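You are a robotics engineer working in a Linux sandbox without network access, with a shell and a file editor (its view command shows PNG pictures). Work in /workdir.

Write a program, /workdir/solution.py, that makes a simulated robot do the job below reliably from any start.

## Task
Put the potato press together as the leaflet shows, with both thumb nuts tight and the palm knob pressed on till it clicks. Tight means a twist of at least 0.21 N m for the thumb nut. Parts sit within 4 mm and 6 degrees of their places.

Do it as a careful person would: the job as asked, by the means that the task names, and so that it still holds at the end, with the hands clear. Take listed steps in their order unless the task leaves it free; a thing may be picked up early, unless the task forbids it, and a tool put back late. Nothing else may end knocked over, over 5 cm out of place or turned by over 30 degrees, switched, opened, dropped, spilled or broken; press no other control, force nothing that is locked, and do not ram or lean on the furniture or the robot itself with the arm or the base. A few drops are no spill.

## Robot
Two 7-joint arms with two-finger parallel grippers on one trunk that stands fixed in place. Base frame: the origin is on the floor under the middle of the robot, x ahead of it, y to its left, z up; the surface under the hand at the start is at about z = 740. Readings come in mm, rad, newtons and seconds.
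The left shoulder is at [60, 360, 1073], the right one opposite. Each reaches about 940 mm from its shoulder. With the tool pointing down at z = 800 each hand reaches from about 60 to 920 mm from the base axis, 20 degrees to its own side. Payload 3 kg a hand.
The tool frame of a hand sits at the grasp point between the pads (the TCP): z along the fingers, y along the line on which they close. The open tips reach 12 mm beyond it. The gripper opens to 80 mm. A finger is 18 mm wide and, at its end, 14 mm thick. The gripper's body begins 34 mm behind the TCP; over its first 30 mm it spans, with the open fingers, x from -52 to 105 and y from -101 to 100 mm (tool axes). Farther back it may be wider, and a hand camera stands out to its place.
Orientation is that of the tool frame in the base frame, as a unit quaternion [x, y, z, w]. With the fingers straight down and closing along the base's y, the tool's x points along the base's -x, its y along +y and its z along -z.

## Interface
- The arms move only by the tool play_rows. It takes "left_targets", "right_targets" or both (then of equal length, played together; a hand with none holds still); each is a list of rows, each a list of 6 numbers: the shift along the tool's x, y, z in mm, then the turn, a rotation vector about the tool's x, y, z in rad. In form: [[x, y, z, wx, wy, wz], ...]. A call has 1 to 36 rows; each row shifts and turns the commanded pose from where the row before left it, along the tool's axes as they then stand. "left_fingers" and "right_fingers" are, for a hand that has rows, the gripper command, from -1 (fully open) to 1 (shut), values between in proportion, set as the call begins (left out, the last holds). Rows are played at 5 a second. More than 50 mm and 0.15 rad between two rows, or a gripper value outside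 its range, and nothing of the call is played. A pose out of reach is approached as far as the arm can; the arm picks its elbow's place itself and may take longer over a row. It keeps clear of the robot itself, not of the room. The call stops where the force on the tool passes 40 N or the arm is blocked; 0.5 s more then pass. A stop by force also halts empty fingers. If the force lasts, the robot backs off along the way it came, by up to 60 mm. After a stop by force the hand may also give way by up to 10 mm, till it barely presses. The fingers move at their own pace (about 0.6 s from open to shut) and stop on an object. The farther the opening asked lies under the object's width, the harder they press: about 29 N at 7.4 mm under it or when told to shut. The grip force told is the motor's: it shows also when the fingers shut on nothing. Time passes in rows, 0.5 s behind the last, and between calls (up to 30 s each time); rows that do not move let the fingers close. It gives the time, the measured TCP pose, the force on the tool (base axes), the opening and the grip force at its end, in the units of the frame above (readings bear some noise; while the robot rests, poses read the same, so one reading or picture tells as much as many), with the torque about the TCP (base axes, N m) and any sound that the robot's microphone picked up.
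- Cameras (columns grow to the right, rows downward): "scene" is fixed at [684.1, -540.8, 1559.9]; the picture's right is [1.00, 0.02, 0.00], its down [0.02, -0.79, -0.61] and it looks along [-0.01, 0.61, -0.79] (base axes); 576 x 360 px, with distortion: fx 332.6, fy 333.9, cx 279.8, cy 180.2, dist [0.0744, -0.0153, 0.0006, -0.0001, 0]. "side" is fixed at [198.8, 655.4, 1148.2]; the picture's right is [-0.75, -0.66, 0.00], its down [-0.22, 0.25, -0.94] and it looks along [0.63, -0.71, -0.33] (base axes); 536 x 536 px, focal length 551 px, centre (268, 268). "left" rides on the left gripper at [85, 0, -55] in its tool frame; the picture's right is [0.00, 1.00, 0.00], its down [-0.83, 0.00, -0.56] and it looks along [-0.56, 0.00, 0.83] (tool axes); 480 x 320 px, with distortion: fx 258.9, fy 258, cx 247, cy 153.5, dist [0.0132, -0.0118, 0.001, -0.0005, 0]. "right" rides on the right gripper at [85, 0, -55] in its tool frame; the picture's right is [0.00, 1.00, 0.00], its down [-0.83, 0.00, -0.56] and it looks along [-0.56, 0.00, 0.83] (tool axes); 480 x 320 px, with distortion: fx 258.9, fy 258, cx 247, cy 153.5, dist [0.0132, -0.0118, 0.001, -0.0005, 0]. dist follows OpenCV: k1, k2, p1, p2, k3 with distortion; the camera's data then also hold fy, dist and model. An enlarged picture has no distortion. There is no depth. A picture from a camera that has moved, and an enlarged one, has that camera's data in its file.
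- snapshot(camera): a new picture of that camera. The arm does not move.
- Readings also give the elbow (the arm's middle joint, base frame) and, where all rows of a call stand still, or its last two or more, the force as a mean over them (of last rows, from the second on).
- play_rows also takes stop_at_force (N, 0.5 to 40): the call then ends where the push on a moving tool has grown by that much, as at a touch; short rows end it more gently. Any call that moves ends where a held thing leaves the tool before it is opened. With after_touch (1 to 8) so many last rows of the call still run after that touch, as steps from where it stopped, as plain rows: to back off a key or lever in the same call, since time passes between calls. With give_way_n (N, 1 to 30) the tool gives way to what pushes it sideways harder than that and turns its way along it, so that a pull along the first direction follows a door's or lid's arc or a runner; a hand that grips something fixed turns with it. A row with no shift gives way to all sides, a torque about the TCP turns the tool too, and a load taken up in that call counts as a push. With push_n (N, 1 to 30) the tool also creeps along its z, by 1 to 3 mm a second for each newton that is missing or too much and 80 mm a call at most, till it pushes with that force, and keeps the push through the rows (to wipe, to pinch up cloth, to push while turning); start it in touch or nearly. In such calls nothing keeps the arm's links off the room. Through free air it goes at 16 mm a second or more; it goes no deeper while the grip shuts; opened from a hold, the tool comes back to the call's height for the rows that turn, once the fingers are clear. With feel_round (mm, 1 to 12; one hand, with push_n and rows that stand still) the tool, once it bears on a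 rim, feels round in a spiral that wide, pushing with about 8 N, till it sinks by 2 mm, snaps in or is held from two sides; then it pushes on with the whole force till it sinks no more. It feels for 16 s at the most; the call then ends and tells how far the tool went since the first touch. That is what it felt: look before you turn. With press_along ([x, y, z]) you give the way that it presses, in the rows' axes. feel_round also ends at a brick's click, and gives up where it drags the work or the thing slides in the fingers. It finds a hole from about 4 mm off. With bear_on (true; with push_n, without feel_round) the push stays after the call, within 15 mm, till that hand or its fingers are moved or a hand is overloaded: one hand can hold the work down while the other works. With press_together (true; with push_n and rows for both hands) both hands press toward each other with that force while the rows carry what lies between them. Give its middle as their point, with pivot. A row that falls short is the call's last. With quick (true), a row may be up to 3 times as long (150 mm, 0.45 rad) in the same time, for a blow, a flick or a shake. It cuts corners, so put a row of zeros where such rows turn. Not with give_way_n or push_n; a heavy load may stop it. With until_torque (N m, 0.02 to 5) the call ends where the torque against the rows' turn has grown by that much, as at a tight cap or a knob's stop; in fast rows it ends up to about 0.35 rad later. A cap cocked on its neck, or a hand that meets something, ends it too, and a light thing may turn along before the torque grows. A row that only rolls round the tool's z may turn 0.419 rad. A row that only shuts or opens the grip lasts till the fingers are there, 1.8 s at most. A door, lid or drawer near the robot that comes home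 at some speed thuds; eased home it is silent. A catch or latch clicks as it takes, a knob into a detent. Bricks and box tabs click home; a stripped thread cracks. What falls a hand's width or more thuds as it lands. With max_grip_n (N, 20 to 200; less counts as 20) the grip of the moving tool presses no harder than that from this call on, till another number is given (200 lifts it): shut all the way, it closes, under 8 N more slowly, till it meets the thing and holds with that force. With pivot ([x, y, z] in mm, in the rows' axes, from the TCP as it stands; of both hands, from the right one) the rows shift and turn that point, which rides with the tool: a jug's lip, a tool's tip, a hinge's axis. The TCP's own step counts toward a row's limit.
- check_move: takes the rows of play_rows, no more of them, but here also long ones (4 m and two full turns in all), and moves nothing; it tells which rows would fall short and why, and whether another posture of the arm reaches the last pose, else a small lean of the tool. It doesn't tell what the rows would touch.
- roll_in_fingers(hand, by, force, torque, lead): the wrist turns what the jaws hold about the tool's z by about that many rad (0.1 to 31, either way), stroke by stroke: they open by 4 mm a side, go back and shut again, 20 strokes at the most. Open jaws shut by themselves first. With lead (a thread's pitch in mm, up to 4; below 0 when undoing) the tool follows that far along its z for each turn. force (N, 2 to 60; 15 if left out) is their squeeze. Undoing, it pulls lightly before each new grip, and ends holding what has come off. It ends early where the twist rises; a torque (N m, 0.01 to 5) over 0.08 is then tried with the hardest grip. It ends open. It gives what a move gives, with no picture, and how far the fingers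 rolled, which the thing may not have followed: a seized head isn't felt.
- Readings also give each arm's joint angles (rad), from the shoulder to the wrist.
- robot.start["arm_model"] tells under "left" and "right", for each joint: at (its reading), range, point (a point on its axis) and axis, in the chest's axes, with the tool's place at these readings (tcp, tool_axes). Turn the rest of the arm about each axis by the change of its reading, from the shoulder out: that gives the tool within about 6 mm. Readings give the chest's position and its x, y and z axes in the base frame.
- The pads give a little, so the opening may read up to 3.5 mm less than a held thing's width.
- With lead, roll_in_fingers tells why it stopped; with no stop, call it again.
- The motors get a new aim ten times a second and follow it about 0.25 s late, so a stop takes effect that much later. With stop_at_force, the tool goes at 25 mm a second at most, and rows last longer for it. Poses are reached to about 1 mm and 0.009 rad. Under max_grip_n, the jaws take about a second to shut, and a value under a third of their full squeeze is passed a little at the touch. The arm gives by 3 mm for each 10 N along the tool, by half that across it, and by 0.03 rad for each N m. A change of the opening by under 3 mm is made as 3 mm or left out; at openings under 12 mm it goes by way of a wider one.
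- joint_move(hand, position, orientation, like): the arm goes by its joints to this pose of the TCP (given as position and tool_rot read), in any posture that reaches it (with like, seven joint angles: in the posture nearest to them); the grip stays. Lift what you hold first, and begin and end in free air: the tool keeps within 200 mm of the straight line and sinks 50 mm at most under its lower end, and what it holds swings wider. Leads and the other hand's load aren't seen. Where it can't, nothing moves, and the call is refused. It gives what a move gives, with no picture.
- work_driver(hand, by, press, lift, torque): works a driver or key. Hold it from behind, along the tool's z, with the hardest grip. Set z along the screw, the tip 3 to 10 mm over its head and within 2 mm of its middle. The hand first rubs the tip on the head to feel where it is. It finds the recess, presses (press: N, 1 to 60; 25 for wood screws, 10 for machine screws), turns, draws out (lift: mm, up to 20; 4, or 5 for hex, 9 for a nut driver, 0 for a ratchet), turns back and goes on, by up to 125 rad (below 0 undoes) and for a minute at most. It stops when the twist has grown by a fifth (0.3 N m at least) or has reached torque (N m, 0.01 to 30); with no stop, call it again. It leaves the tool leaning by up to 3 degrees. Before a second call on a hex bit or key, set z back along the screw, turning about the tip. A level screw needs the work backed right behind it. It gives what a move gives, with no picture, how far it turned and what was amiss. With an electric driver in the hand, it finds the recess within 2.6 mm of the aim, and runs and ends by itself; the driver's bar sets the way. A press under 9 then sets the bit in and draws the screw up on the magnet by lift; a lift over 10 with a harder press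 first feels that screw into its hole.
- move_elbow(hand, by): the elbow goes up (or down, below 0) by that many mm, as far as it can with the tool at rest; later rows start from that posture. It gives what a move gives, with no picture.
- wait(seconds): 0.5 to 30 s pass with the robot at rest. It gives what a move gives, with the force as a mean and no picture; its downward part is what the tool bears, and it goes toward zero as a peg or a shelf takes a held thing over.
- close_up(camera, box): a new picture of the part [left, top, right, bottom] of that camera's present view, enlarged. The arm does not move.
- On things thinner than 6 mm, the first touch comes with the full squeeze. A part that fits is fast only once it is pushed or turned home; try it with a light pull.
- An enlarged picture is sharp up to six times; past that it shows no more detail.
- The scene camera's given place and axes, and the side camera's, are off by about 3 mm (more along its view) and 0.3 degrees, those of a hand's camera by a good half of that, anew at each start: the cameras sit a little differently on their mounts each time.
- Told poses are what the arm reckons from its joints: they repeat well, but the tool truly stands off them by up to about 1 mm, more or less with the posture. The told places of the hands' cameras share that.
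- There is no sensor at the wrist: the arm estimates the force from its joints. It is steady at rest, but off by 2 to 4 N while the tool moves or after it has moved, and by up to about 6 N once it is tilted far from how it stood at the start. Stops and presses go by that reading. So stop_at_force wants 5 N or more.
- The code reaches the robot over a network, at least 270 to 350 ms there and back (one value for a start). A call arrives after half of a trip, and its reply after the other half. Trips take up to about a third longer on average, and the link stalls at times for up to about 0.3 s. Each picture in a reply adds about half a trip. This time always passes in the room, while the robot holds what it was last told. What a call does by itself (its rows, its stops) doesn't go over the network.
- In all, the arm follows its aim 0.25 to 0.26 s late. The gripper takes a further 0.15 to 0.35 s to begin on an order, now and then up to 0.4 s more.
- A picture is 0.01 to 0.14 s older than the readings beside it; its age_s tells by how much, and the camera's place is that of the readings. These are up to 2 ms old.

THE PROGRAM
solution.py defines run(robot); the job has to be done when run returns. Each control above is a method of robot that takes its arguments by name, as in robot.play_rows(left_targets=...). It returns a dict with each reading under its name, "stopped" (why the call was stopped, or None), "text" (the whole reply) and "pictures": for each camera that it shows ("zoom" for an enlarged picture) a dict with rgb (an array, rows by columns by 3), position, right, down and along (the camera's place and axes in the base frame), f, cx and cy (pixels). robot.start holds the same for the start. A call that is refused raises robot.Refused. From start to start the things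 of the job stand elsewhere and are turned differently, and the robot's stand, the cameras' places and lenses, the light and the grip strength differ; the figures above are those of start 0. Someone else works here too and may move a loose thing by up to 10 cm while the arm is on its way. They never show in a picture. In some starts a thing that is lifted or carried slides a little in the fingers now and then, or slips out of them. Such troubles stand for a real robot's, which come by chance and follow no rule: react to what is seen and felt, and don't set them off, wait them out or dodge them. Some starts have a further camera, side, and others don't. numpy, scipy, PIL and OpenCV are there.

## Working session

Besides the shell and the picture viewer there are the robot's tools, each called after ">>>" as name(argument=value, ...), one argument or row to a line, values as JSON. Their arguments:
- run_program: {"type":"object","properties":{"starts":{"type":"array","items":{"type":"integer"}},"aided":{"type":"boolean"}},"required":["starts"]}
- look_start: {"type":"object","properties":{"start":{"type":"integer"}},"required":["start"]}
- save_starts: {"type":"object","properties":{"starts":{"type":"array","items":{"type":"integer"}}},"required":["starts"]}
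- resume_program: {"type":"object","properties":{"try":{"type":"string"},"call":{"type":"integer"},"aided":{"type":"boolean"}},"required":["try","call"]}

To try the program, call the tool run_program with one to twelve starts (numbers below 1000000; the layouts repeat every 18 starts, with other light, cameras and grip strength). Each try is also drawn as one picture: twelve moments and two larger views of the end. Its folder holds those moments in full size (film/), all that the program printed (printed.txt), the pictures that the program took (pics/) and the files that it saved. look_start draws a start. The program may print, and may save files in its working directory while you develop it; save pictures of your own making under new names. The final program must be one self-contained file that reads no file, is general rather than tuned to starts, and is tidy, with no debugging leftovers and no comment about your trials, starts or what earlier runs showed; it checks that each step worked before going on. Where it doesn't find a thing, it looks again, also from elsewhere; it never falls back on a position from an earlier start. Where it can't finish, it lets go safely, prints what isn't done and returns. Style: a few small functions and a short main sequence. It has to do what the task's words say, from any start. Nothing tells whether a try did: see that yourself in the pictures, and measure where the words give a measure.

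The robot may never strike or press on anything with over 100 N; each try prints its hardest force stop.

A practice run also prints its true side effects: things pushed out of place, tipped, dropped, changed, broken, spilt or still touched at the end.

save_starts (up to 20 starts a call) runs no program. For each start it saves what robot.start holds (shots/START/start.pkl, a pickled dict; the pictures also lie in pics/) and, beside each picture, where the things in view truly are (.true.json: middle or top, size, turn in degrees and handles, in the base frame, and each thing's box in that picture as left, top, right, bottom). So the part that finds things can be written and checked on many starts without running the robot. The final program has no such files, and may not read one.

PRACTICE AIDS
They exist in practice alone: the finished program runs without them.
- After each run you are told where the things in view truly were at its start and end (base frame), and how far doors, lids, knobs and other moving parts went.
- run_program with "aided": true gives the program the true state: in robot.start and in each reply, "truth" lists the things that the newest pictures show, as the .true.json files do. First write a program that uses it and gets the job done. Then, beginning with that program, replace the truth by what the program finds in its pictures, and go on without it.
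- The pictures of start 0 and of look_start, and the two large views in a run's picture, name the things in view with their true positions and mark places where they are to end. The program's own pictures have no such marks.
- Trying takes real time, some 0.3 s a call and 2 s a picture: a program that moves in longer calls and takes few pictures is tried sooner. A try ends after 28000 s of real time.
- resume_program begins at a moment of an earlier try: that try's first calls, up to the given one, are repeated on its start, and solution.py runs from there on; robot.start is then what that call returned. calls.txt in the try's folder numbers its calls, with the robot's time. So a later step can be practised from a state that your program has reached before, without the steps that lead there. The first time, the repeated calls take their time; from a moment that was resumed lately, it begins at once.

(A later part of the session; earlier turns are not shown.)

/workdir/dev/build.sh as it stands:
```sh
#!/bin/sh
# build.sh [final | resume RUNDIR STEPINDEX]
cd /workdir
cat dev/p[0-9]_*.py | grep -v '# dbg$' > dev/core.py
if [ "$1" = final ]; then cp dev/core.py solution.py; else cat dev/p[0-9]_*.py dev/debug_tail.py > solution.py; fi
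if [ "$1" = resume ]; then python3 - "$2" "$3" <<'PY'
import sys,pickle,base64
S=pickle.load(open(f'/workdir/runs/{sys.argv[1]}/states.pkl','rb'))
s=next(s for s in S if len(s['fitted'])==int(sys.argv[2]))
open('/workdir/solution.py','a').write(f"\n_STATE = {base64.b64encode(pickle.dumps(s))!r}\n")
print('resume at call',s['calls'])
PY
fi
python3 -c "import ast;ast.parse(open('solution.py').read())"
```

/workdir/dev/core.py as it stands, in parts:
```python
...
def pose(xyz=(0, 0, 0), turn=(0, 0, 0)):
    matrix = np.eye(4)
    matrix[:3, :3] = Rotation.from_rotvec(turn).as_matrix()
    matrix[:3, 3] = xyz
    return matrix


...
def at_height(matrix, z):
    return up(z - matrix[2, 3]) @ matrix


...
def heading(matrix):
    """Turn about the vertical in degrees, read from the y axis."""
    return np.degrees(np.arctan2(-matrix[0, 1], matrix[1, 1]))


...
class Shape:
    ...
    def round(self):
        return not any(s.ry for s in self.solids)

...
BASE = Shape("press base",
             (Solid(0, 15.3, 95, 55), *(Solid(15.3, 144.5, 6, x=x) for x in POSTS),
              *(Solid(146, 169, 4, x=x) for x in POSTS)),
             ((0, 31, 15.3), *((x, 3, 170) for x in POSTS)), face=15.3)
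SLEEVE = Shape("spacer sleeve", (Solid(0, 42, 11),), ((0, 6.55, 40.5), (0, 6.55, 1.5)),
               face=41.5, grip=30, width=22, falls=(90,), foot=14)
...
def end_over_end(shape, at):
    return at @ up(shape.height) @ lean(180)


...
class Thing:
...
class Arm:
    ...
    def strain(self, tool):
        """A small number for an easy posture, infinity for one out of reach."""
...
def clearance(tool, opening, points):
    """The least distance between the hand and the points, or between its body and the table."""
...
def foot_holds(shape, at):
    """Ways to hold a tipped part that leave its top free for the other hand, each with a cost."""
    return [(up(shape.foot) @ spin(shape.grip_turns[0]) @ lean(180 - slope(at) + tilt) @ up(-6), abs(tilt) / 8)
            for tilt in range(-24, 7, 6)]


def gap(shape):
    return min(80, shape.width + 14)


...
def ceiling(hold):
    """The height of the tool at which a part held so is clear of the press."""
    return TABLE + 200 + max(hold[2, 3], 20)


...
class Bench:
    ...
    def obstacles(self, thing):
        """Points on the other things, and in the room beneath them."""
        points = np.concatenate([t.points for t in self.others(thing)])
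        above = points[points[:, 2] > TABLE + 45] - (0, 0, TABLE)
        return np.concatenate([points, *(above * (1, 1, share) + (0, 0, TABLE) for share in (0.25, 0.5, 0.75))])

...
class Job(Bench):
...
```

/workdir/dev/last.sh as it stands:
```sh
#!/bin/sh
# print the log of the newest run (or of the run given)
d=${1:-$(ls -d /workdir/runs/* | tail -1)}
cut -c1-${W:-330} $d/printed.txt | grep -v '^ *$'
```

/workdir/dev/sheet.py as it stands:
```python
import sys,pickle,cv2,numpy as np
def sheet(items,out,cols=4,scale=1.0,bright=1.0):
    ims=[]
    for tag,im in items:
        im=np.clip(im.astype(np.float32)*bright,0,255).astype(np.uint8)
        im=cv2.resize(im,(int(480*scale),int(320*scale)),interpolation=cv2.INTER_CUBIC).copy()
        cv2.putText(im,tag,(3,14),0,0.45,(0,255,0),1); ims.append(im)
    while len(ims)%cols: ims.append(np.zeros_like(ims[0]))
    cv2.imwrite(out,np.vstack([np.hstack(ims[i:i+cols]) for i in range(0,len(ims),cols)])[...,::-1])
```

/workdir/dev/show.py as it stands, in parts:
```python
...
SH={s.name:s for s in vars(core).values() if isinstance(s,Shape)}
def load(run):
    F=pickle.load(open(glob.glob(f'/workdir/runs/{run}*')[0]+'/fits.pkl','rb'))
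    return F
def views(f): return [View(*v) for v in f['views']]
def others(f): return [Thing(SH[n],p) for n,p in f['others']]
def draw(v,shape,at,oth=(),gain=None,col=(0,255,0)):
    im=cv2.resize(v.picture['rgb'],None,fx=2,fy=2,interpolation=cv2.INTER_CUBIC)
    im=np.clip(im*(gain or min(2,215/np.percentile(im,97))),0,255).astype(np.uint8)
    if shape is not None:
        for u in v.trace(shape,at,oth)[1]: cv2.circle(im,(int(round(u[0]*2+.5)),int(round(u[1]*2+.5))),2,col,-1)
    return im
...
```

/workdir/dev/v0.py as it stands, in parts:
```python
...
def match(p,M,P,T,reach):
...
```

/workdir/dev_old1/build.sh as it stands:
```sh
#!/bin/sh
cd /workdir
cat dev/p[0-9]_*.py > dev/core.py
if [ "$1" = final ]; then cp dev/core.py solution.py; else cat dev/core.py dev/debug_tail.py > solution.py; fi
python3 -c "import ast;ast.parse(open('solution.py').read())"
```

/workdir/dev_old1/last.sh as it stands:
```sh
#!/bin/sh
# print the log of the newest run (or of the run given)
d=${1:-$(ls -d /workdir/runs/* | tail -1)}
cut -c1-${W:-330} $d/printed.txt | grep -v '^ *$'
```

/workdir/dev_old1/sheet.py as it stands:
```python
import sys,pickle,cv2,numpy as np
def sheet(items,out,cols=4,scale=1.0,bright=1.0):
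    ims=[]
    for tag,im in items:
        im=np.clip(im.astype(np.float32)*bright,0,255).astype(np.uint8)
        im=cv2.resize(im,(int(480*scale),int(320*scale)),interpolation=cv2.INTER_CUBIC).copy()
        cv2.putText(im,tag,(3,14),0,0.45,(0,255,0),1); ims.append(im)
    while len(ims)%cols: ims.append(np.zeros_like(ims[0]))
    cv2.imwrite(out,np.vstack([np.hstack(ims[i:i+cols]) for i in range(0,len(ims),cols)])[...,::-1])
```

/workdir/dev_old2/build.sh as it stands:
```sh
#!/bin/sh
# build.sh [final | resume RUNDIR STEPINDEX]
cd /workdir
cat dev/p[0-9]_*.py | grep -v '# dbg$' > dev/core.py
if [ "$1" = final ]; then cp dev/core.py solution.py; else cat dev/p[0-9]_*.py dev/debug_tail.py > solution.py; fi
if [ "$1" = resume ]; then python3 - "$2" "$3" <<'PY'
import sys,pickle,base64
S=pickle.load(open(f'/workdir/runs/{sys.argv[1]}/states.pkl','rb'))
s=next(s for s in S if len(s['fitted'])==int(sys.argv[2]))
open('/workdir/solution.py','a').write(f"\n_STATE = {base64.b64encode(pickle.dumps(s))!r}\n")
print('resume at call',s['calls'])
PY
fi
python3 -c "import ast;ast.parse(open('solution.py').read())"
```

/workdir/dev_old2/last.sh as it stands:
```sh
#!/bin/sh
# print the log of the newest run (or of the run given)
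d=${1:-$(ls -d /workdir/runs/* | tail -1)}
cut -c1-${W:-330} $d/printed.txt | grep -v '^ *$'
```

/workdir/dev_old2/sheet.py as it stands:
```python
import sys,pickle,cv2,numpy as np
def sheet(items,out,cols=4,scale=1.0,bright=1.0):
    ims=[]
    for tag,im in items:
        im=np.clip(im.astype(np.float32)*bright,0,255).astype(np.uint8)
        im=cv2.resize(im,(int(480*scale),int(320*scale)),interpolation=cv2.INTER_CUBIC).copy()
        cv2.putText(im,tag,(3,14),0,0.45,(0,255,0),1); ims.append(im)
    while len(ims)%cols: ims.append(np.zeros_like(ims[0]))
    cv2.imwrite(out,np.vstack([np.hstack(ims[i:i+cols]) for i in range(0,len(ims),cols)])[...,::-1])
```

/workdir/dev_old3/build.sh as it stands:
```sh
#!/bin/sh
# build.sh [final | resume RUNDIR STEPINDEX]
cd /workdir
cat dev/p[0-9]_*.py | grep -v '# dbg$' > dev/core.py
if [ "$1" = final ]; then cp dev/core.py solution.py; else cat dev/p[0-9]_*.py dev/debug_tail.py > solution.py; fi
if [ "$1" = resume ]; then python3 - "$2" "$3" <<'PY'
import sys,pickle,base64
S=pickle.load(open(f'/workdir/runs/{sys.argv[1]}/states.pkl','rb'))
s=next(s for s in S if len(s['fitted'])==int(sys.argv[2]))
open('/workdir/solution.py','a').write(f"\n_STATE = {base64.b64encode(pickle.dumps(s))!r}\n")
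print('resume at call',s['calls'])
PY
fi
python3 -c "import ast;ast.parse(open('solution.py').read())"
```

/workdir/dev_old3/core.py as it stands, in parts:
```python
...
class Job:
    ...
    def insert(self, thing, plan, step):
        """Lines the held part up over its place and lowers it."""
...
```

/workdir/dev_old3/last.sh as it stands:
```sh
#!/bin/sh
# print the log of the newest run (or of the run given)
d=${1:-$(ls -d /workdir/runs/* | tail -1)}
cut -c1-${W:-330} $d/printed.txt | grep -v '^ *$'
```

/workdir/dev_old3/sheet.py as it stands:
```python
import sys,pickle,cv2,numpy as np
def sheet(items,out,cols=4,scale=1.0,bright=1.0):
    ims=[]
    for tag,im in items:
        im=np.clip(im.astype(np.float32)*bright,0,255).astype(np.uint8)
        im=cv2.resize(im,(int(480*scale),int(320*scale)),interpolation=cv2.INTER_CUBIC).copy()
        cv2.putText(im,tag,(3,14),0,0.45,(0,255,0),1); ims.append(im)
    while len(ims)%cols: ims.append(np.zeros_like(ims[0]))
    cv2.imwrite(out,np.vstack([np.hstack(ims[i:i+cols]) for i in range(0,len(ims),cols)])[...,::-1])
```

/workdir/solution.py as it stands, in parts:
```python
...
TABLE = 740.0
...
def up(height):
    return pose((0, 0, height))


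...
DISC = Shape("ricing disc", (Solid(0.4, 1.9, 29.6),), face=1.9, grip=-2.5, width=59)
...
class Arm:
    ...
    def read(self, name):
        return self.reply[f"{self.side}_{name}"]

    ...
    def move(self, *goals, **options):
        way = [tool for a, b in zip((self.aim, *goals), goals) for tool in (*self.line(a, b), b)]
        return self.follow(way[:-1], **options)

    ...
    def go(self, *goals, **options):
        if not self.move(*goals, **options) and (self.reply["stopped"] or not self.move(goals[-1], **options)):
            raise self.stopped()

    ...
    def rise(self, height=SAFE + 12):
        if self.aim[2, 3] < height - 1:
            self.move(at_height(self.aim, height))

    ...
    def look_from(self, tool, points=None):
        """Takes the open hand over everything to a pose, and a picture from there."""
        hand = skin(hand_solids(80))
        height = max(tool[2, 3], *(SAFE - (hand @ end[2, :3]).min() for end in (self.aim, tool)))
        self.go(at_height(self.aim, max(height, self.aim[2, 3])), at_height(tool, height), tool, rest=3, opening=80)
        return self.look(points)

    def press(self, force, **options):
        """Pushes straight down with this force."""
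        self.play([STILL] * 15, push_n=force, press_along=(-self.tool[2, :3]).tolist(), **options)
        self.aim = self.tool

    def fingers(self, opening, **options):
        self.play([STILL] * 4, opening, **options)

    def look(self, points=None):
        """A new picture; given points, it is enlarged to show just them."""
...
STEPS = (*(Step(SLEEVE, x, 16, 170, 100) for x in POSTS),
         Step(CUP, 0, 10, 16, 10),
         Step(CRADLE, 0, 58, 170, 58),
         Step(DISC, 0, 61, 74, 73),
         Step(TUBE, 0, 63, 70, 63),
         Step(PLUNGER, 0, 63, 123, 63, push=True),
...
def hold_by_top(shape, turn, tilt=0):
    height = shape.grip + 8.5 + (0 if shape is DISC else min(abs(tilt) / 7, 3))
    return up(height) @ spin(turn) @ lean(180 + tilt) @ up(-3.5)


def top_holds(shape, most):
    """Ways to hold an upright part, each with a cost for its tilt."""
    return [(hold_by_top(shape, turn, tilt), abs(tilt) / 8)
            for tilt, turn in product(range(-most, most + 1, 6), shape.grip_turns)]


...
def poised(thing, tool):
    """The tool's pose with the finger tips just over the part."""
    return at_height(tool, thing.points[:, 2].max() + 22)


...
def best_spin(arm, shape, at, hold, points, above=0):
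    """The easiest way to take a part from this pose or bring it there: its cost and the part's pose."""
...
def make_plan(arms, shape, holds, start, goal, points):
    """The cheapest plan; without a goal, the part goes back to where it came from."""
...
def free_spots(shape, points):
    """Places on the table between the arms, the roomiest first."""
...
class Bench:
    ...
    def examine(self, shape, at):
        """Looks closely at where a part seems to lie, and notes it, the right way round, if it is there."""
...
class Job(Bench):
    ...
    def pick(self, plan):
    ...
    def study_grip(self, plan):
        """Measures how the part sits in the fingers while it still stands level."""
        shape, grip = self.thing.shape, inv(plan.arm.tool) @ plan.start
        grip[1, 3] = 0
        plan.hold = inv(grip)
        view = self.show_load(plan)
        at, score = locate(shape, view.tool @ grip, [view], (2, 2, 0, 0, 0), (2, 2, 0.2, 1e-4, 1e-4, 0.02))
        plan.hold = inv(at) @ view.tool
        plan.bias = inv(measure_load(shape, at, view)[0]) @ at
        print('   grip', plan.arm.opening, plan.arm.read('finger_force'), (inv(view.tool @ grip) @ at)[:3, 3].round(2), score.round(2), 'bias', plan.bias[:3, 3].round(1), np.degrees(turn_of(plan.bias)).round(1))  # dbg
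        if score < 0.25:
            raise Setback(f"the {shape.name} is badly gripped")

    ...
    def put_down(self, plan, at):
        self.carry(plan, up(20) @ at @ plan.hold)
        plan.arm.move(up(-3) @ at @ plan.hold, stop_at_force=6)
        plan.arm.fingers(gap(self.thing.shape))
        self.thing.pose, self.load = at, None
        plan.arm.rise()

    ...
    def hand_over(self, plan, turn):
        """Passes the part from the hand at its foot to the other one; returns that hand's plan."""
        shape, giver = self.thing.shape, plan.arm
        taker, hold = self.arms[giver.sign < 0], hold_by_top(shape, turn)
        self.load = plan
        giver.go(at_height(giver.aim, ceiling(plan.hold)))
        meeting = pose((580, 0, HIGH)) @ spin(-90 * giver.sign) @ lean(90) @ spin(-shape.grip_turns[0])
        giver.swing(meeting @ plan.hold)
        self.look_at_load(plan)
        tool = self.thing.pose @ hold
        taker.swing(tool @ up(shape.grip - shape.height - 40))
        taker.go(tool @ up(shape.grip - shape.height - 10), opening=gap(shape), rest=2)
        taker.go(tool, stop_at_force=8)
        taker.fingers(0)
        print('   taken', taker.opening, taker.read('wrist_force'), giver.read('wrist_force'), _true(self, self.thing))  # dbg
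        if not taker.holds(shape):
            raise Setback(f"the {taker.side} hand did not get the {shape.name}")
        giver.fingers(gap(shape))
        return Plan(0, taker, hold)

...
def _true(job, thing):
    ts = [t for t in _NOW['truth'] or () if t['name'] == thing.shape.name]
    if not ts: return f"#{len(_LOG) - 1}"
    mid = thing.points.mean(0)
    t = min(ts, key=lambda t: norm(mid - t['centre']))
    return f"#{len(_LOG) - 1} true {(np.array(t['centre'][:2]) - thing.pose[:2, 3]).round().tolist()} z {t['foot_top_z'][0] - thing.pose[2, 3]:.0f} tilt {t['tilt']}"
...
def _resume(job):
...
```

View /workdir/runs/019_start45/film.png

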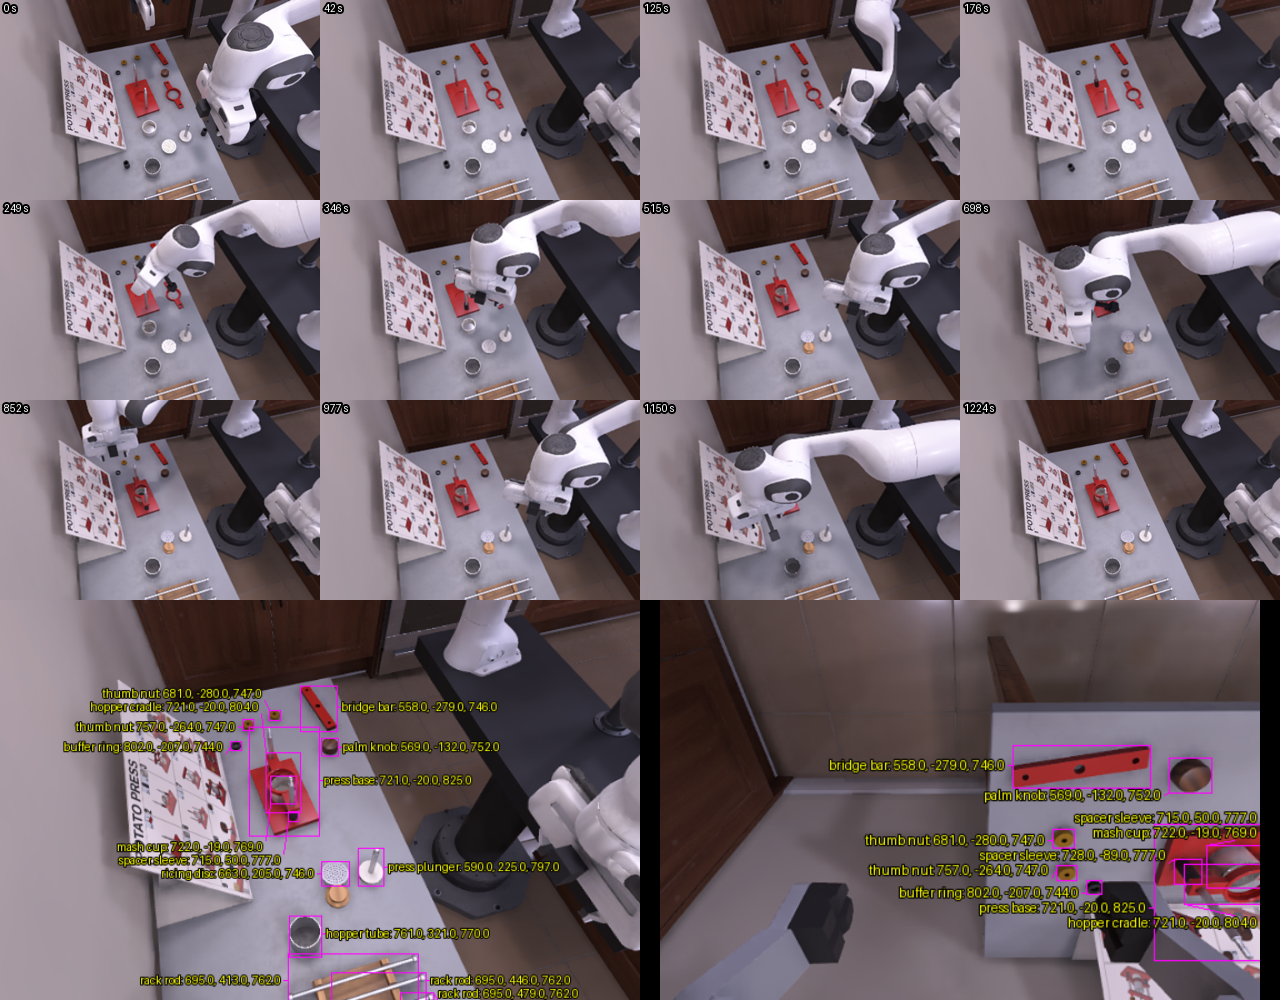

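```bash
cd /workdir && python3 - <<'E'
import sys; sys.path.insert(0,'dev')
from sheet import *
from PIL import Image
d='runs/019_start45/pics/'
names=['221_zoom','226_zoom','246_left','248_left','250_left','252_left','254_zoom','257_zoom','259_zoom']
sheet([(n,np.array(Image.open(d+n+'.png').convert('RGB'))) for n in names],'pics/a.png',3,1.2)
E
```

```text
(no output)
```

View /workdir/pics/a.png

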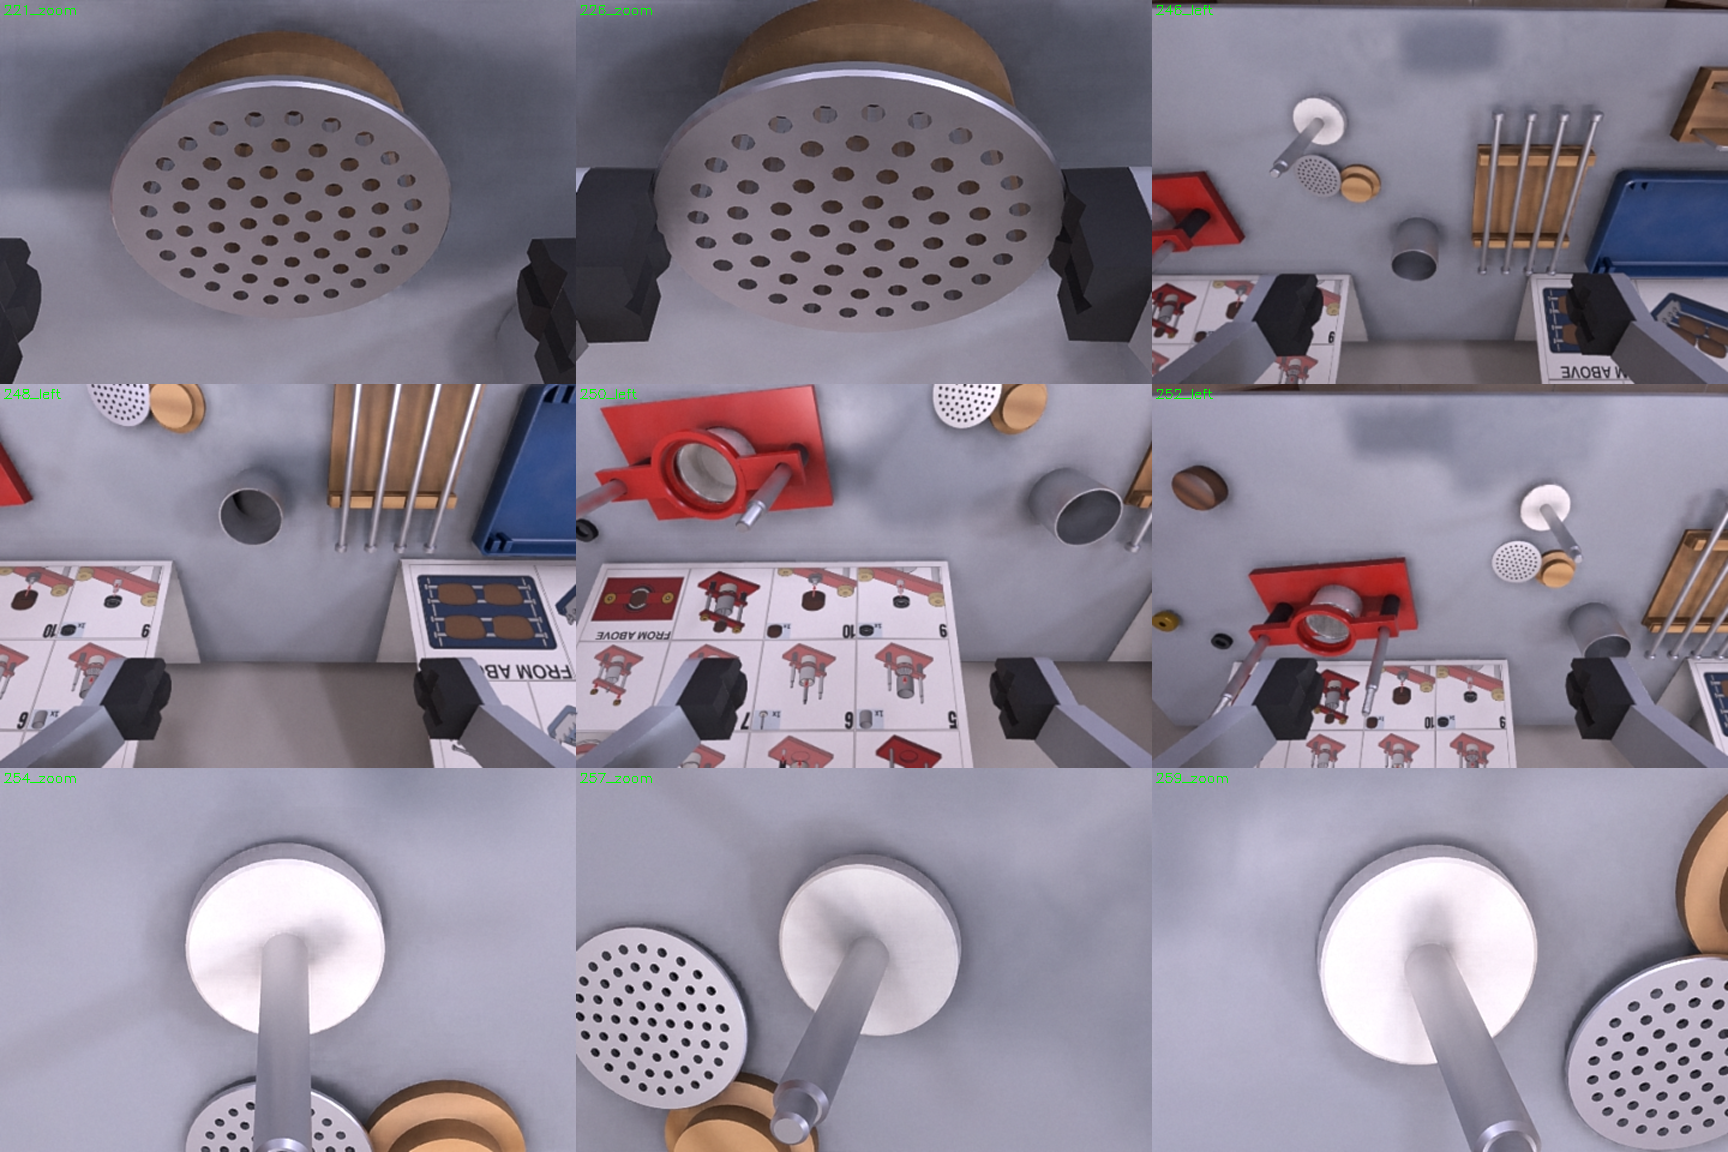

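```bash
cd /workdir && cat > dev/state.py <<'E'
import sys; sys.path.insert(0,'/workdir/dev')
from show import *
class Fake:
    Refused=RuntimeError
    def __init__(s,n): s.start=pickle.load(open(f'/workdir/shots/{n%18}/start.pkl','rb'))
def job_at(run,nfit):
    d=glob.glob(f'/workdir/runs/{run}*')[0]
    s=next(s for s in pickle.load(open(d+'/states.pkl','rb')) if len(s['fitted'])==nfit)
    job=Job(Fake(int(d.split('start')[-1])))
    job.base=Thing(BASE,s['base']); job.fitted=[Thing(SH[n],p,q) for n,p,q in s['fitted']]; job.loose=[Thing(SH[n],p) for n,p in s['loose']]
    return job
E
cd dev && python3 - <<'E'
from state import *
job=job_at('019_start46',1); F=load('019_start46')
job.loose=[t for t in job.loose if t.shape is not SLEEVE]
th=Thing(SLEEVE,F[13]['at']); job.loose.append(th); pts=job.obstacles(th)
for t in job.loose: print(t.shape.name,t.pose[:3,3].round())
for at in (th.pose,end_over_end(SLEEVE,th.pose)):
  for hold,c in foot_holds(SLEEVE,at):
    for turn in SLEEVE.spins:
        tool=at@turn@hold
        if tool[2,2]<-.6 and abs(tool[2,1])<.06:
            arm=job.arms[1]
            print(tool[:3,3].round(),heading(tool).round(),tool[2,:3].round(2),round(arm.strain(tool),1),round(arm.strain(at_height(tool,ceiling(hold))),1),round(clearance(tool,gap(SLEEVE),pts),1))
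E
```

```text
leaflet [839. -16. 745.]
bridge bar [ 573. -203.  740.]
palm knob [ 734. -272.  740.]
thumb nut [ 572. -295.  740.]
hopper cradle [582.   9. 740.]
mash cup [684. 145. 740.]
hopper tube [742. 337. 740.]
thumb nut [ 910. -315.  740.]
ricing disc [697. 231. 760.]
buffer ring [ 641. -138.  740.]
press plunger [581. 168. 740.]
disc rest [697. 231. 740.]
spacer sleeve [784. 229. 751.]
[795. 232. 756.] 11.0 [-0.41 -0.   -0.91] 0.7 0.7 0.0
[796. 232. 757.] 11.0 [-0.31 -0.   -0.95] 0.7 0.7 0.0
[797. 232. 757.] 11.0 [-0.21 -0.   -0.98] 0.7 0.7 0.0
[797. 232. 757.] 11.0 [-0.1  -0.   -0.99] 0.7 0.7 0.0
[798. 232. 757.] 11.0 [-0. -0. -1.] 0.7 0.7 0.0
[798. 232. 757.] 11.0 [ 0.1  -0.   -0.99] 2.3 2.3 0.0
[814. 235. 756.] -169.0 [-0.41  0.   -0.91] inf inf 0.0
[813. 235. 757.] -169.0 [-0.31  0.   -0.95] inf inf 0.0
[813. 235. 757.] -169.0 [-0.21  0.   -0.98] inf inf 1.0
[812. 235. 757.] -169.0 [-0.1   0.   -0.99] 5.0 5.0 1.5
[812. 235. 757.] -169.0 [ 0.  0. -1.] 3.4 3.2 0.0
[811. 235. 757.] -169.0 [ 0.1   0.   -0.99] 2.3 2.3 0.0
```

```bash
cd /workdir && grep -n "RING =" dev_old*/p1_shapes.py | cut -c1-200; for r in runs/01[5-8]*; do W=160 dev/last.sh $r | sed -n '/^buffer ring/,/^palm/p' | grep -E "grip|held" | head -2; done; cd dev; python3 - <<'E'
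from show import *
out=[]
for run,i in (('019_start47',85),('019_start38',73),('019_start50',70),('019_start49',70)):
    F=load(run)
    for j in (i-3,i-2,i):
        f=F[j]; v=views(f)[-1]
        out.append((f'{run} {j} '+f['shape'],draw(v,SH[f['shape']],f['at'],others(f))))
sheet(out,'/workdir/pics/a.png',3,1.1)
E
```

```text
dev_old1/p1_shapes.py:106:RING = Shape("buffer ring", "black", (Solid(0.5, 8.5, 13),), ((0, 6.75, 7.6),), 1.5, 26)
dev_old2/p1_shapes.py:107:RING = Shape("buffer ring", (Solid(0.5, 8.5, 13),), ((0, 6.75, 7.6),), face=8.3, grip=1.5, width=26, squeeze=2.5)
dev_old3/p1_shapes.py:112:RING = Shape("buffer ring", (Solid(0.5, 8.5, 13),), ((0, 6.75, 7.6),), face=8.3, grip=1.5, width=26, squeeze=2.5)
   grip 23.6 5.0 [0.78 0.63 0.01] 0.36 bias [-5.5 -0.2  2.1] [-0.1  0.2 -0. ]
   held [-0.32  0.06  0.17] [0.  0.1 0. ] 0.48 23.6 #72 true [-2.0, -1.0] z 1 tilt 0
   grip 23.8 5.1 [ 0.65 -1.14  0.05] 0.5 bias [-5.  -0.5  2.7] [-0.1 -0.  -0. ]
   held [-4.2  -0.16  2.12] [ 0.  -0.7 -0. ] 0.5 23.8 #69 true [2.0, 3.0] z -2 tilt 0
```

View /workdir/pics/a.png

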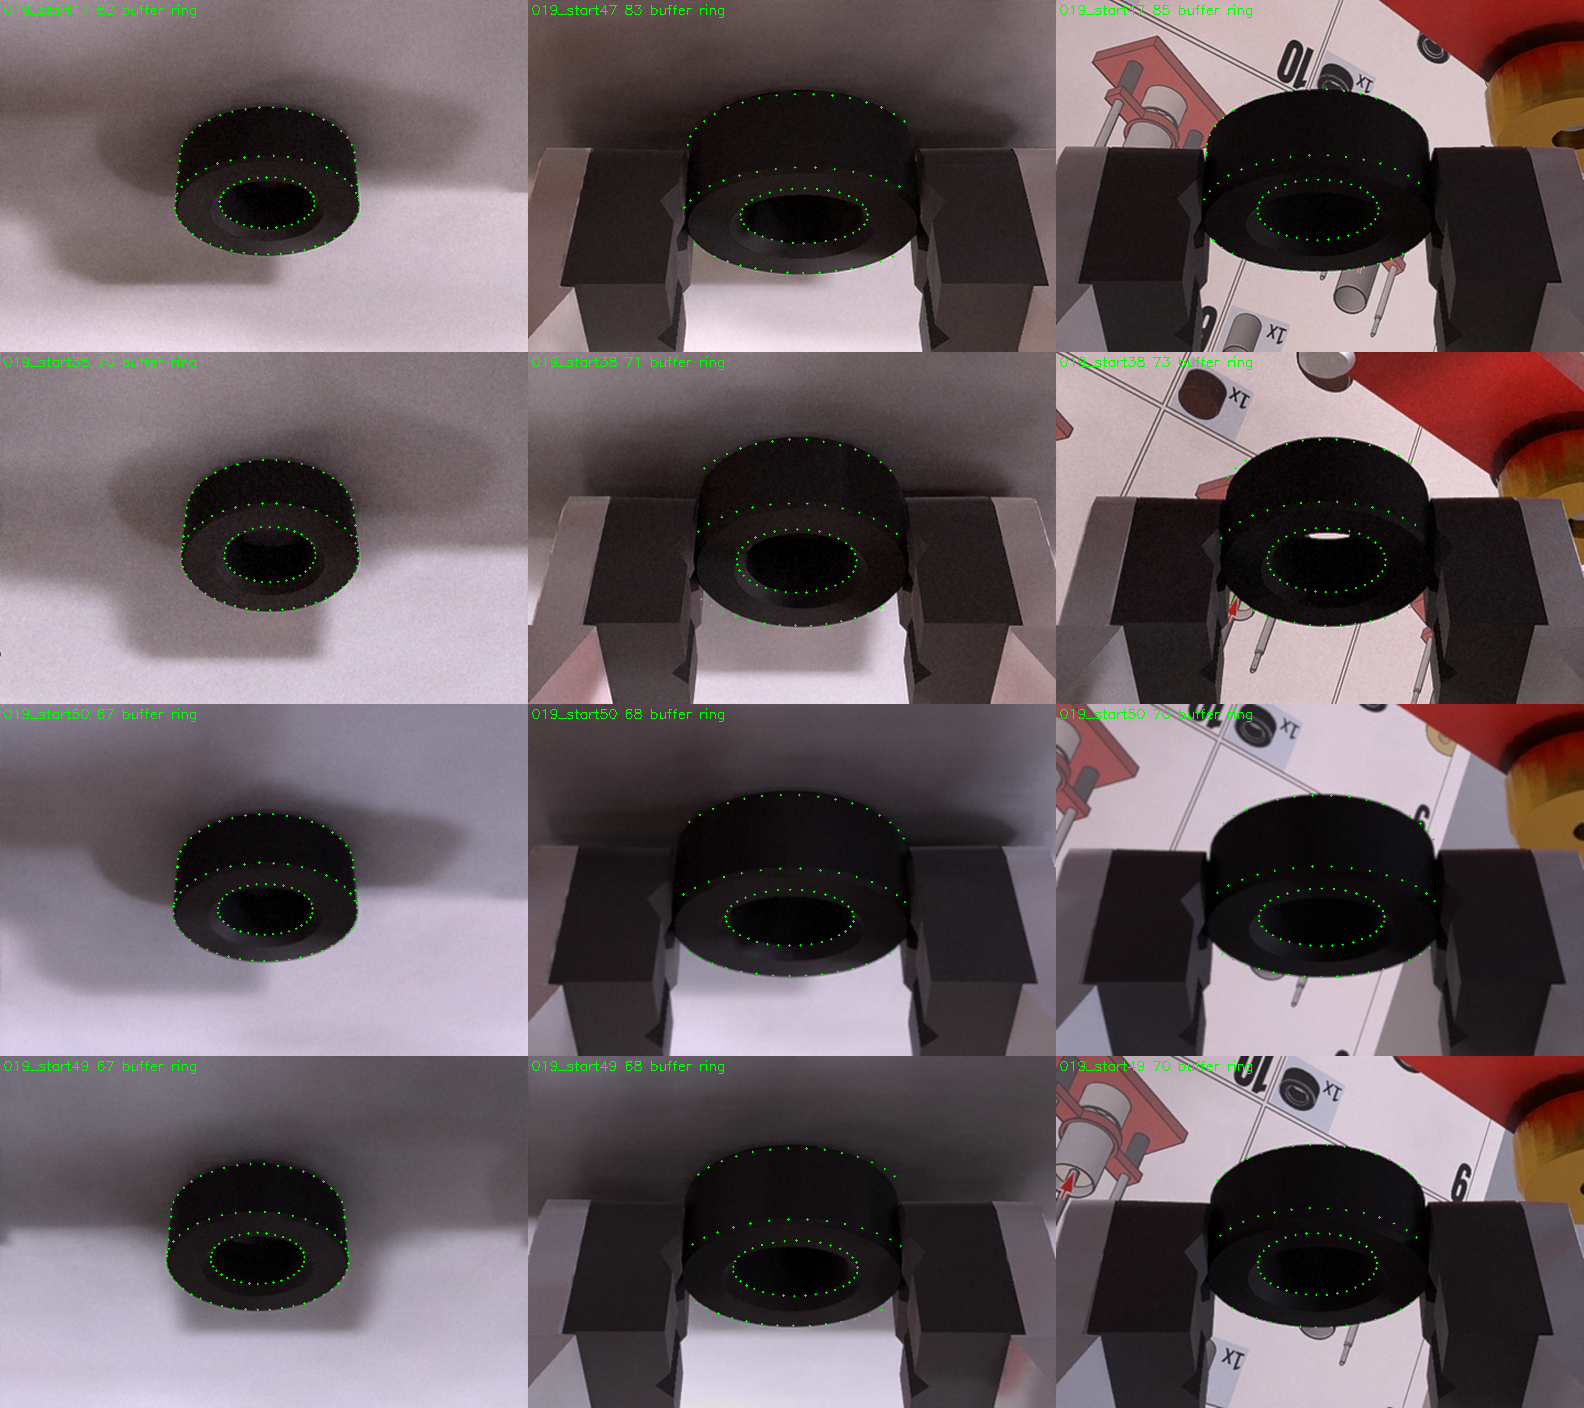

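```bash
cd /workdir && python3 - <<'E'
import glob,re,numpy as np
for d in sorted(glob.glob('runs/01[2-9]*')):
    name=''
    for l in open(d+'/printed.txt'):
        if re.match(r'^\w+ \w+ -?\d+ time',l): name=l.split(' time')[0]
        m=re.match(r'\s+held \[([^\]]*)\] \[([^\]]*)\](.*)',l)
        if m and 'ring' not in name:
            a=np.array(m[1].split(),float); b=np.array(m[2].split(),float)
            if np.abs(a).max()>1 or np.abs(b).max()>2: print(d[5:],name,a,b,m[3][:60])
        if 'left the tool' in l and l.startswith('the'): print(d[5:],name,'SLIP',l[20:60])
E
W=220 dev/last.sh runs/019_start45 | sed -n '/^mash cup/,/^ricing/p' | cut -c1-200
```

```text
012_start36 spacer sleeve 70 [ 1.05  0.19 -0.5 ] [-0.2  2.4  0. ]  0.82 21.0 #8 true [-1.0, -0.0] z 1 tilt 0
012_start36 spacer sleeve 70 [1.39 0.1  0.07] [ 0.1 -2.2  0. ]  0.8 20.8 #11 true [-2.0, 1.0] z -0 tilt 4
012_start37 spacer sleeve 70 [ 0.58 -0.48 -0.29] [-0.   3.2  0. ]  0.86 20.7 #8 true [-1.0, 1.0] z 0 tilt 0
012_start37 spacer sleeve 70 SLIP pped: stopped in row 6 (left hand): the 
012_start39 spacer sleeve -70 [-0.59 -0.03  0.31] [ 0.1  4.5 -0. ]  0.86 21.0 #3 true [0.0, 1.0] z -0 tilt 0
012_start39 spacer sleeve -70 [ 1.13  0.   -1.27] [ 0.2  1.5 -0. ]  0.55 21.0 #4 true [-2.0, 2.0] z -1 tilt 4
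012_start39 spacer sleeve -70 [-2.45  0.01  0.72] [ 0.   2.3 -0. ]  0.78 21.0 #6 true [-0.0, 1.0] z -2 tilt 6
012_start39 spacer sleeve 70 [0.86 0.04 1.34] [ 0.2 -2.1  0. ]  0.9 21.0 #11 true [-2.0, 2.0] z -1 tilt 0
012_start40 spacer sleeve -70 [ 0.39  0.21 -0.43] [ 0.   2.4 -0. ]  0.82 20.7 #3 true [0.0, -0.0] z 0 tilt 0
012_start40 spacer sleeve -70 [1.39 0.19 0.06] [ 0.3 -2.4  0. ]  0.79 20.7 #6 true [-2.0, 1.0] z -1 tilt 5
014_start36 spacer sleeve 70 SLIP pped: stopped in row 16 (left hand): the
014_start36 mash cup 0 [ 0.99  0.04 -2.19] [ 0.   1.4 -0. ]  0.49 58.2 #20 true [-0.0, -1.0] z -0 tilt 1
014_start36 press plunger 0 [-1.02  0.13  1.12] [0.1 2.1 0. ]  0.7 12.0 #48 true [-1.0, -1.0] z -1 tilt 0
014_start38 hopper cradle 0 SLIP opped: stopped in row 4 (right hand): th
014_start39 ricing disc 0 [-1.68  0.02  0.6 ] [-0.  -0.3 -0. ]  0.7 57.6 #30 true [-1.0, 0.0] z -1 tilt 0
014_start40 spacer sleeve 70 [-1.26 -0.1   1.11] [-0.  -0.3  0. ]  0.86 21.1 #12 true [1.0, -1.0] z -1 tilt 0
014_start41 press plunger 0 [ 1.05 -0.2  -1.57] [-0.1 -0.5 -0. ]  0.62 11.8 #44 true [-1.0, 2.0] z 2 tilt 0
014_start42 ricing disc 0 [-1.45 -0.02  0.6 ] [-0.  -0.3  0. ]  0.76 57.8 #29 true [0.0, 0.0] z -0 tilt 0
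014_start43 ricing disc 0 [-1.49 -0.02  0.64] [-0.  -0.3  0. ]  0.8 58.0 #31 true [-1.0, 0.0] z -1 tilt 0
014_start44 spacer sleeve -70 [ 1.19  0.06 -0.14] [ 0.2 -4.  -0. ]  0.85 20.8 #5 true [-2.0, -1.0] z 0 tilt 0
014_start44 press plunger 0 [-0.94 -0.33  1.07] [-0.3  2.2 -0. ]  0.65 12.0 #42 true [-0.0, 1.0] z -2 tilt 0
015_start45 spacer sleeve -70 [-0.11 -0.01 -2.07] [ 0.  -0.9  0. ]  0.87 20.5 #5 true [-1.0, -0.0] z -1 tilt 1
015_start45 hopper tube 0 SLIP pped: stopped in row 16 (left hand): the
015_start46 ricing disc 0 [-1.45  0.01  0.6 ] [ 0.  -0.3 -0. ]  0.8 57.3 #30 true [1.0, 1.0] z -1 tilt 0
015_start46 thumb nut 70 [-1.05  0.11  0.16] [ 0.1  0.1 -0. ]  0.77 28.5 #62 true [-1.0, -0.0] z -0 tilt 0
015_start47 thumb nut 70 SLIP opped: stopped in row 13 (right hand): t
015_start47 thumb nut 70 [-0.69 -0.11  0.64] [-0.9  4.2  0. ]  0.56 28.5 #64 true [5.0, -3.0] z -2 tilt 176
015_start48 press plunger 0 [-1.42 -0.08  1.63] [-0.   1.1 -0. ]  0.57 11.9 #41 true [1.0, -0.0] z -1 tilt 0
015_start50 spacer sleeve -70 SLIP opped: stopped in row 14 (right hand): t
019_start36 thumb nut 70 SLIP opped: stopped in row 7 (right hand): th
019_start45 spacer sleeve -70 [ 0.1   0.17 -2.04] [ 0.2  0.3 -0. ]  0.88 20.5 #5 true [-1.0, 0.0] z -0 tilt 0
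019_start45 spacer sleeve 70 [-0.29 -0.25  0.6 ] [ 0.  -2.9  0. ]  0.85 20.9 #13 true [-0.0, -0.0] z -1 tilt 0
019_start45 mash cup 0 SLIP pped: stopped in row 5 (left hand): the 
019_start45 ricing disc 0 SLIP pped: stopped in row 6 (left hand): the 
019_start46 spacer sleeve 70 SLIP pped: stopped in row 11 (left hand): the
019_start47 hopper tube 0 SLIP pped: stopped in row 8 (left hand): the 
019_start47 thumb nut 70 SLIP pped: stopped in row 7 (left hand): the 
mash cup 0 time 268.2 call 105
   pick left [729.8 153.6 774. ] -50.0 tilt -0.0 cost 6.4
   seen [-0.22 -0.33  0.  ] 0.87 [ 0.2  0.8  0.1  1.6 -0.1  0.8 -0.5]
   grip 58.9 36.1 [-0.03 -0.25 -0.06] 0.74 bias [-0.   0.2  0. ] [ 0.5  0.1 -0. ]
the left arm was stopped: stopped in row 5 (left hand): the held thing left the tool; the commanded pose is now the measured one
   !! at 287.7 call 112 [('right', [430.0, -420.0, 1060.0], 79.8, {'time': 193.5}), ('left', [730.0, 153.0, 864.0], 0.0, {'stopped': 'stopped in row 5 (left hand): the held thing left the tool; the co
   !! truth [('base', [721.0, -20.0, 825.0], 0), ('cup', [729.0, 143.0, 759.0], 0), ('sleeve', [715.0, 50.0, 777.0], 0), ('sleeve', [728.0, -89.0, 777.0], 0), ('cradle', [568.0, 4.0, 746.0], 0), ('dis
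survey leaflet [846.   3.] 0.96 bar [ 559. -280.] 0.93 knob [ 570. -132.] 0.92 nut [ 682. -281.] 0.86 nut [ 758. -264.] 0.82 cradle [569.   4.] 0.82 tube [762. 321.] 0.69 disc [673. 254.] 0.88 ring [ 
   examine [([729.0, 143.0, 740.0], 0, 0.9, 2189), ([730.0, 143.0, 777.0], 180, 0.76, 1668)] #20 true [-0.0, 0.0] z 0 tilt 0
   pick left [729. 143. 774.] -70.0 tilt -0.0 cost 6.7
   seen [-0.05  0.01 -0.  ] 0.87 [ 0.2  0.8  0.2  1.5 -0.2  0.8 -0.8]
   grip 58.9 36.1 [-0.   -0.2  -0.25] 0.78 bias [-0.  -0.   0.1] [-0.  -0.1 -0. ]
   held [-0.06  0.07  0.04] [ 0.1  0.  -0. ] 0.64 58.9 #24 true [-0.0, -0.0] z -1 tilt 0
   base [721.4  -19.13 740.06] 95.22 0.05 0.77
   down [ 0.2 -0.2  9.7] [0.5, -0.8, 3.0] {'time': 387.7}
   let go {'time': 389.7}
   check [0.9 0.4 0.5] 0.4 0.94 #26 true [1.0, 0.0] z -0 tilt 0
hopper cradle 0 time 395.2 call 163
   pick right [568.8   3.5 753.5] 58.0 tilt 0.0 cost 4.7
   seen [ 0.05 -0.19 -0.  ] 0.77 [ 0.4  0.7  0.2  1.9 -0.2  0.6 -0.2]
   grip 73.3 36.1 [ 1.23 -0.93 -0.34] 0.74 bias [-0.   0.   0.2] [ 0.   0.4 -0.7]
   held [ 0.01  0.01 -0.01] [-0.   0.1 -0. ] 0.74 73.3 #30 true [-1.0, 1.0] z 1 tilt 0
   base [722.02 -20.16 739.96] 95.21 0.03 0.76
   down [ 1.   0.2 57.5] [1.8, 1.8, 2.3] {'time': 429.0}
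   let go {'time': 430.9}
   check [-0.5 -0.  -1. ] 0.5 0.69 #32 true [-1.0, 0.0] z 0 tilt 0
ricing disc 0 time 436.3 call 183
```

```bash
cd /workdir && ls runs/019_start36; sed -n 322,330p runs/019_start36/calls.txt | cut -c1-300; W=400 dev/last.sh runs/019_start36 | sed -n '/^buffer ring/,/^palm/p' | cut -c1-400 | grep -v truth; cd dev; python3 - <<'E'
import pickle
Q=pickle.load(open('/workdir/runs/019_start36/q.pkl','rb'))
for q in Q:
    if 322<q[1]<330: print(q[:5])
E
```

```text
calls.txt
film
film.png
fits.pkl
kept.pkl
pics
printed.txt
q.pkl
solution.py
states.pkl
322 1027.3 s joint_move
323 1034.1 s play_rows
324 1034.5 s close_up
325 1036.6 s play_rows
326 1038.2 s play_rows
327 1039.8 s play_rows
328 1041.6 s wait
329 1042.0 s snapshot
330 1044.0 s play_rows
buffer ring 0 time 1015.9 call 320
   pick right [ 764.6 -192.5  754.3] 45.0 tilt -6.0 cost 6.0
   seen [0.01 0.43 0.  ] 0.88 [ 0.1  0.9  0.1  1.5 -0.   0.6 -0.6]
the buffer ring is not in the hand
   !! at 1039.8 call 327 [('right', [765.0, -192.0, 755.0], 20.3, {'stopped': 'stopped in row 2 (right hand): the held thing left the tool; the comma', 'time': 1039.8}), ('left', [430.0, 420.0, 1060.0], 80.0, {'time': 1027.3})]
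survey leaflet [840. -21.] 0.91 knob [ 684. -297.] 0.86 rest [679. 182.] 0.00
   examine [([765.0, -193.0, 740.0], 0, 0.92, 1223)] #78 true [-0.0, 1.0] z -0 tilt 0
   pick right [ 765.2 -193.4  754.3] 45.0 tilt -6.0 cost 6.0
   seen [0.17 0.81 0.  ] 0.88 [ 0.1  0.9  0.2  1.5 -0.1  0.7 -0.5]
   grip 24.3 1.4 [ 0.26 -0.28  0.05] 0.65 bias [-0.  0. -0.] [0.  0.4 0. ]
   held [ 0.49 -0.06 -0.33] [ 0.1 -0.2 -0. ] 0.57 24.6 #82 true [-1.0, -1.0] z -0 tilt 0
   base [757.28 -17.29 739.83] 87.35 0.08 0.88
   down [  0.2   0.3 166. ] [-0.5, -0.2, 1.7] {'time': 1139.2}
   let go {'time': 1141.1}
   check [ 0.2 -1.8  0.4] 0.2 0.85 #84 true [1.0, 0.0] z 0 tilt 0
palm knob 0 time 1145.5 call 374
('play_rows', 323, 1034.1, [430.3, 420.2, 1060.2], [764.8, -192.1, 771.0])
('play_rows', 325, 1036.6, [430.3, 420.2, 1060.2], [765.0, -192.3, 770.2])
('play_rows', 326, 1038.2, [430.2, 420.2, 1060.2], [764.9, -192.1, 754.8])
('play_rows', 327, 1039.8, [430.2, 420.2, 1060.2], [765.0, -192.2, 755.0])
('wait', 328, 1041.6, [430.3, 420.2, 1060.2], [764.9, -192.3, 754.9])
```

```bash
cd /workdir && dev/build.sh resume 019_start38 4 && cat >> solution.py <<'E'
def _run0(robot):
    job = Job(robot); _resume(job)
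    step = STEPS[4]
    job.thing = thing = next(t for t in job.loose if t.shape is DISC)
    points = job.obstacles(thing)
    spot = free_spots(DISC, points)[0]
    plan = make_plan(job.arms, DISC, top_holds(DISC, 0), thing.pose, spot, points)
    job.pick(plan); job.put_down(plan, plan.goal)
    arm = plan.arm
    for mode in ('touch', 'plus1', 'press10', 'tilt', 'press20'):
        job.loose.remove(thing)
        print('examine', job.examine(DISC, at_height(thing.pose, TABLE)))
        job.thing = thing = job.loose[-1]
        hold = hold_by_top(DISC, 0, 12 if mode == 'tilt' else 0)
        at = best_spin(arm, DISC, thing.pose, hold, job.obstacles(thing))[1]
        tool = at @ hold
        arm.look_from(poised(thing, tool))
        arm.go(up(8) @ tool, opening=66, rest=2)
        arm.move(up(-3) @ tool, stop_at_force=6)
        print(mode, 'down', arm.tool[:3, 3], arm.read('wrist_force'), arm.reply['stopped'])
        if mode == 'plus1': arm.aim = arm.tool; arm.move(up(0.7) @ arm.aim)
        if mode.startswith('press'): arm.press(int(mode[5:]), bear_on=False)
        print(' at', arm.tool[:3, 3], arm.read('wrist_force'))
        arm.fingers(0)
        print(' shut', arm.opening, arm.read('finger_force'), arm.tool[:3, 3], arm.reply['stopped'])
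        arm.look(np.r_[thing.points - 10, thing.points + 10])
        arm.aim = arm.tool; low = arm.aim
        arm.move(up(25) @ low)
        print(' lifted', arm.opening, arm.reply['stopped'])
        arm.look(np.r_[thing.points - 10, thing.points + 35])
        print(' truth', _true(job, thing))
        arm.move(up(1) @ low); arm.fingers(75); arm.rise()
E
```

```text
resume at call 159
```

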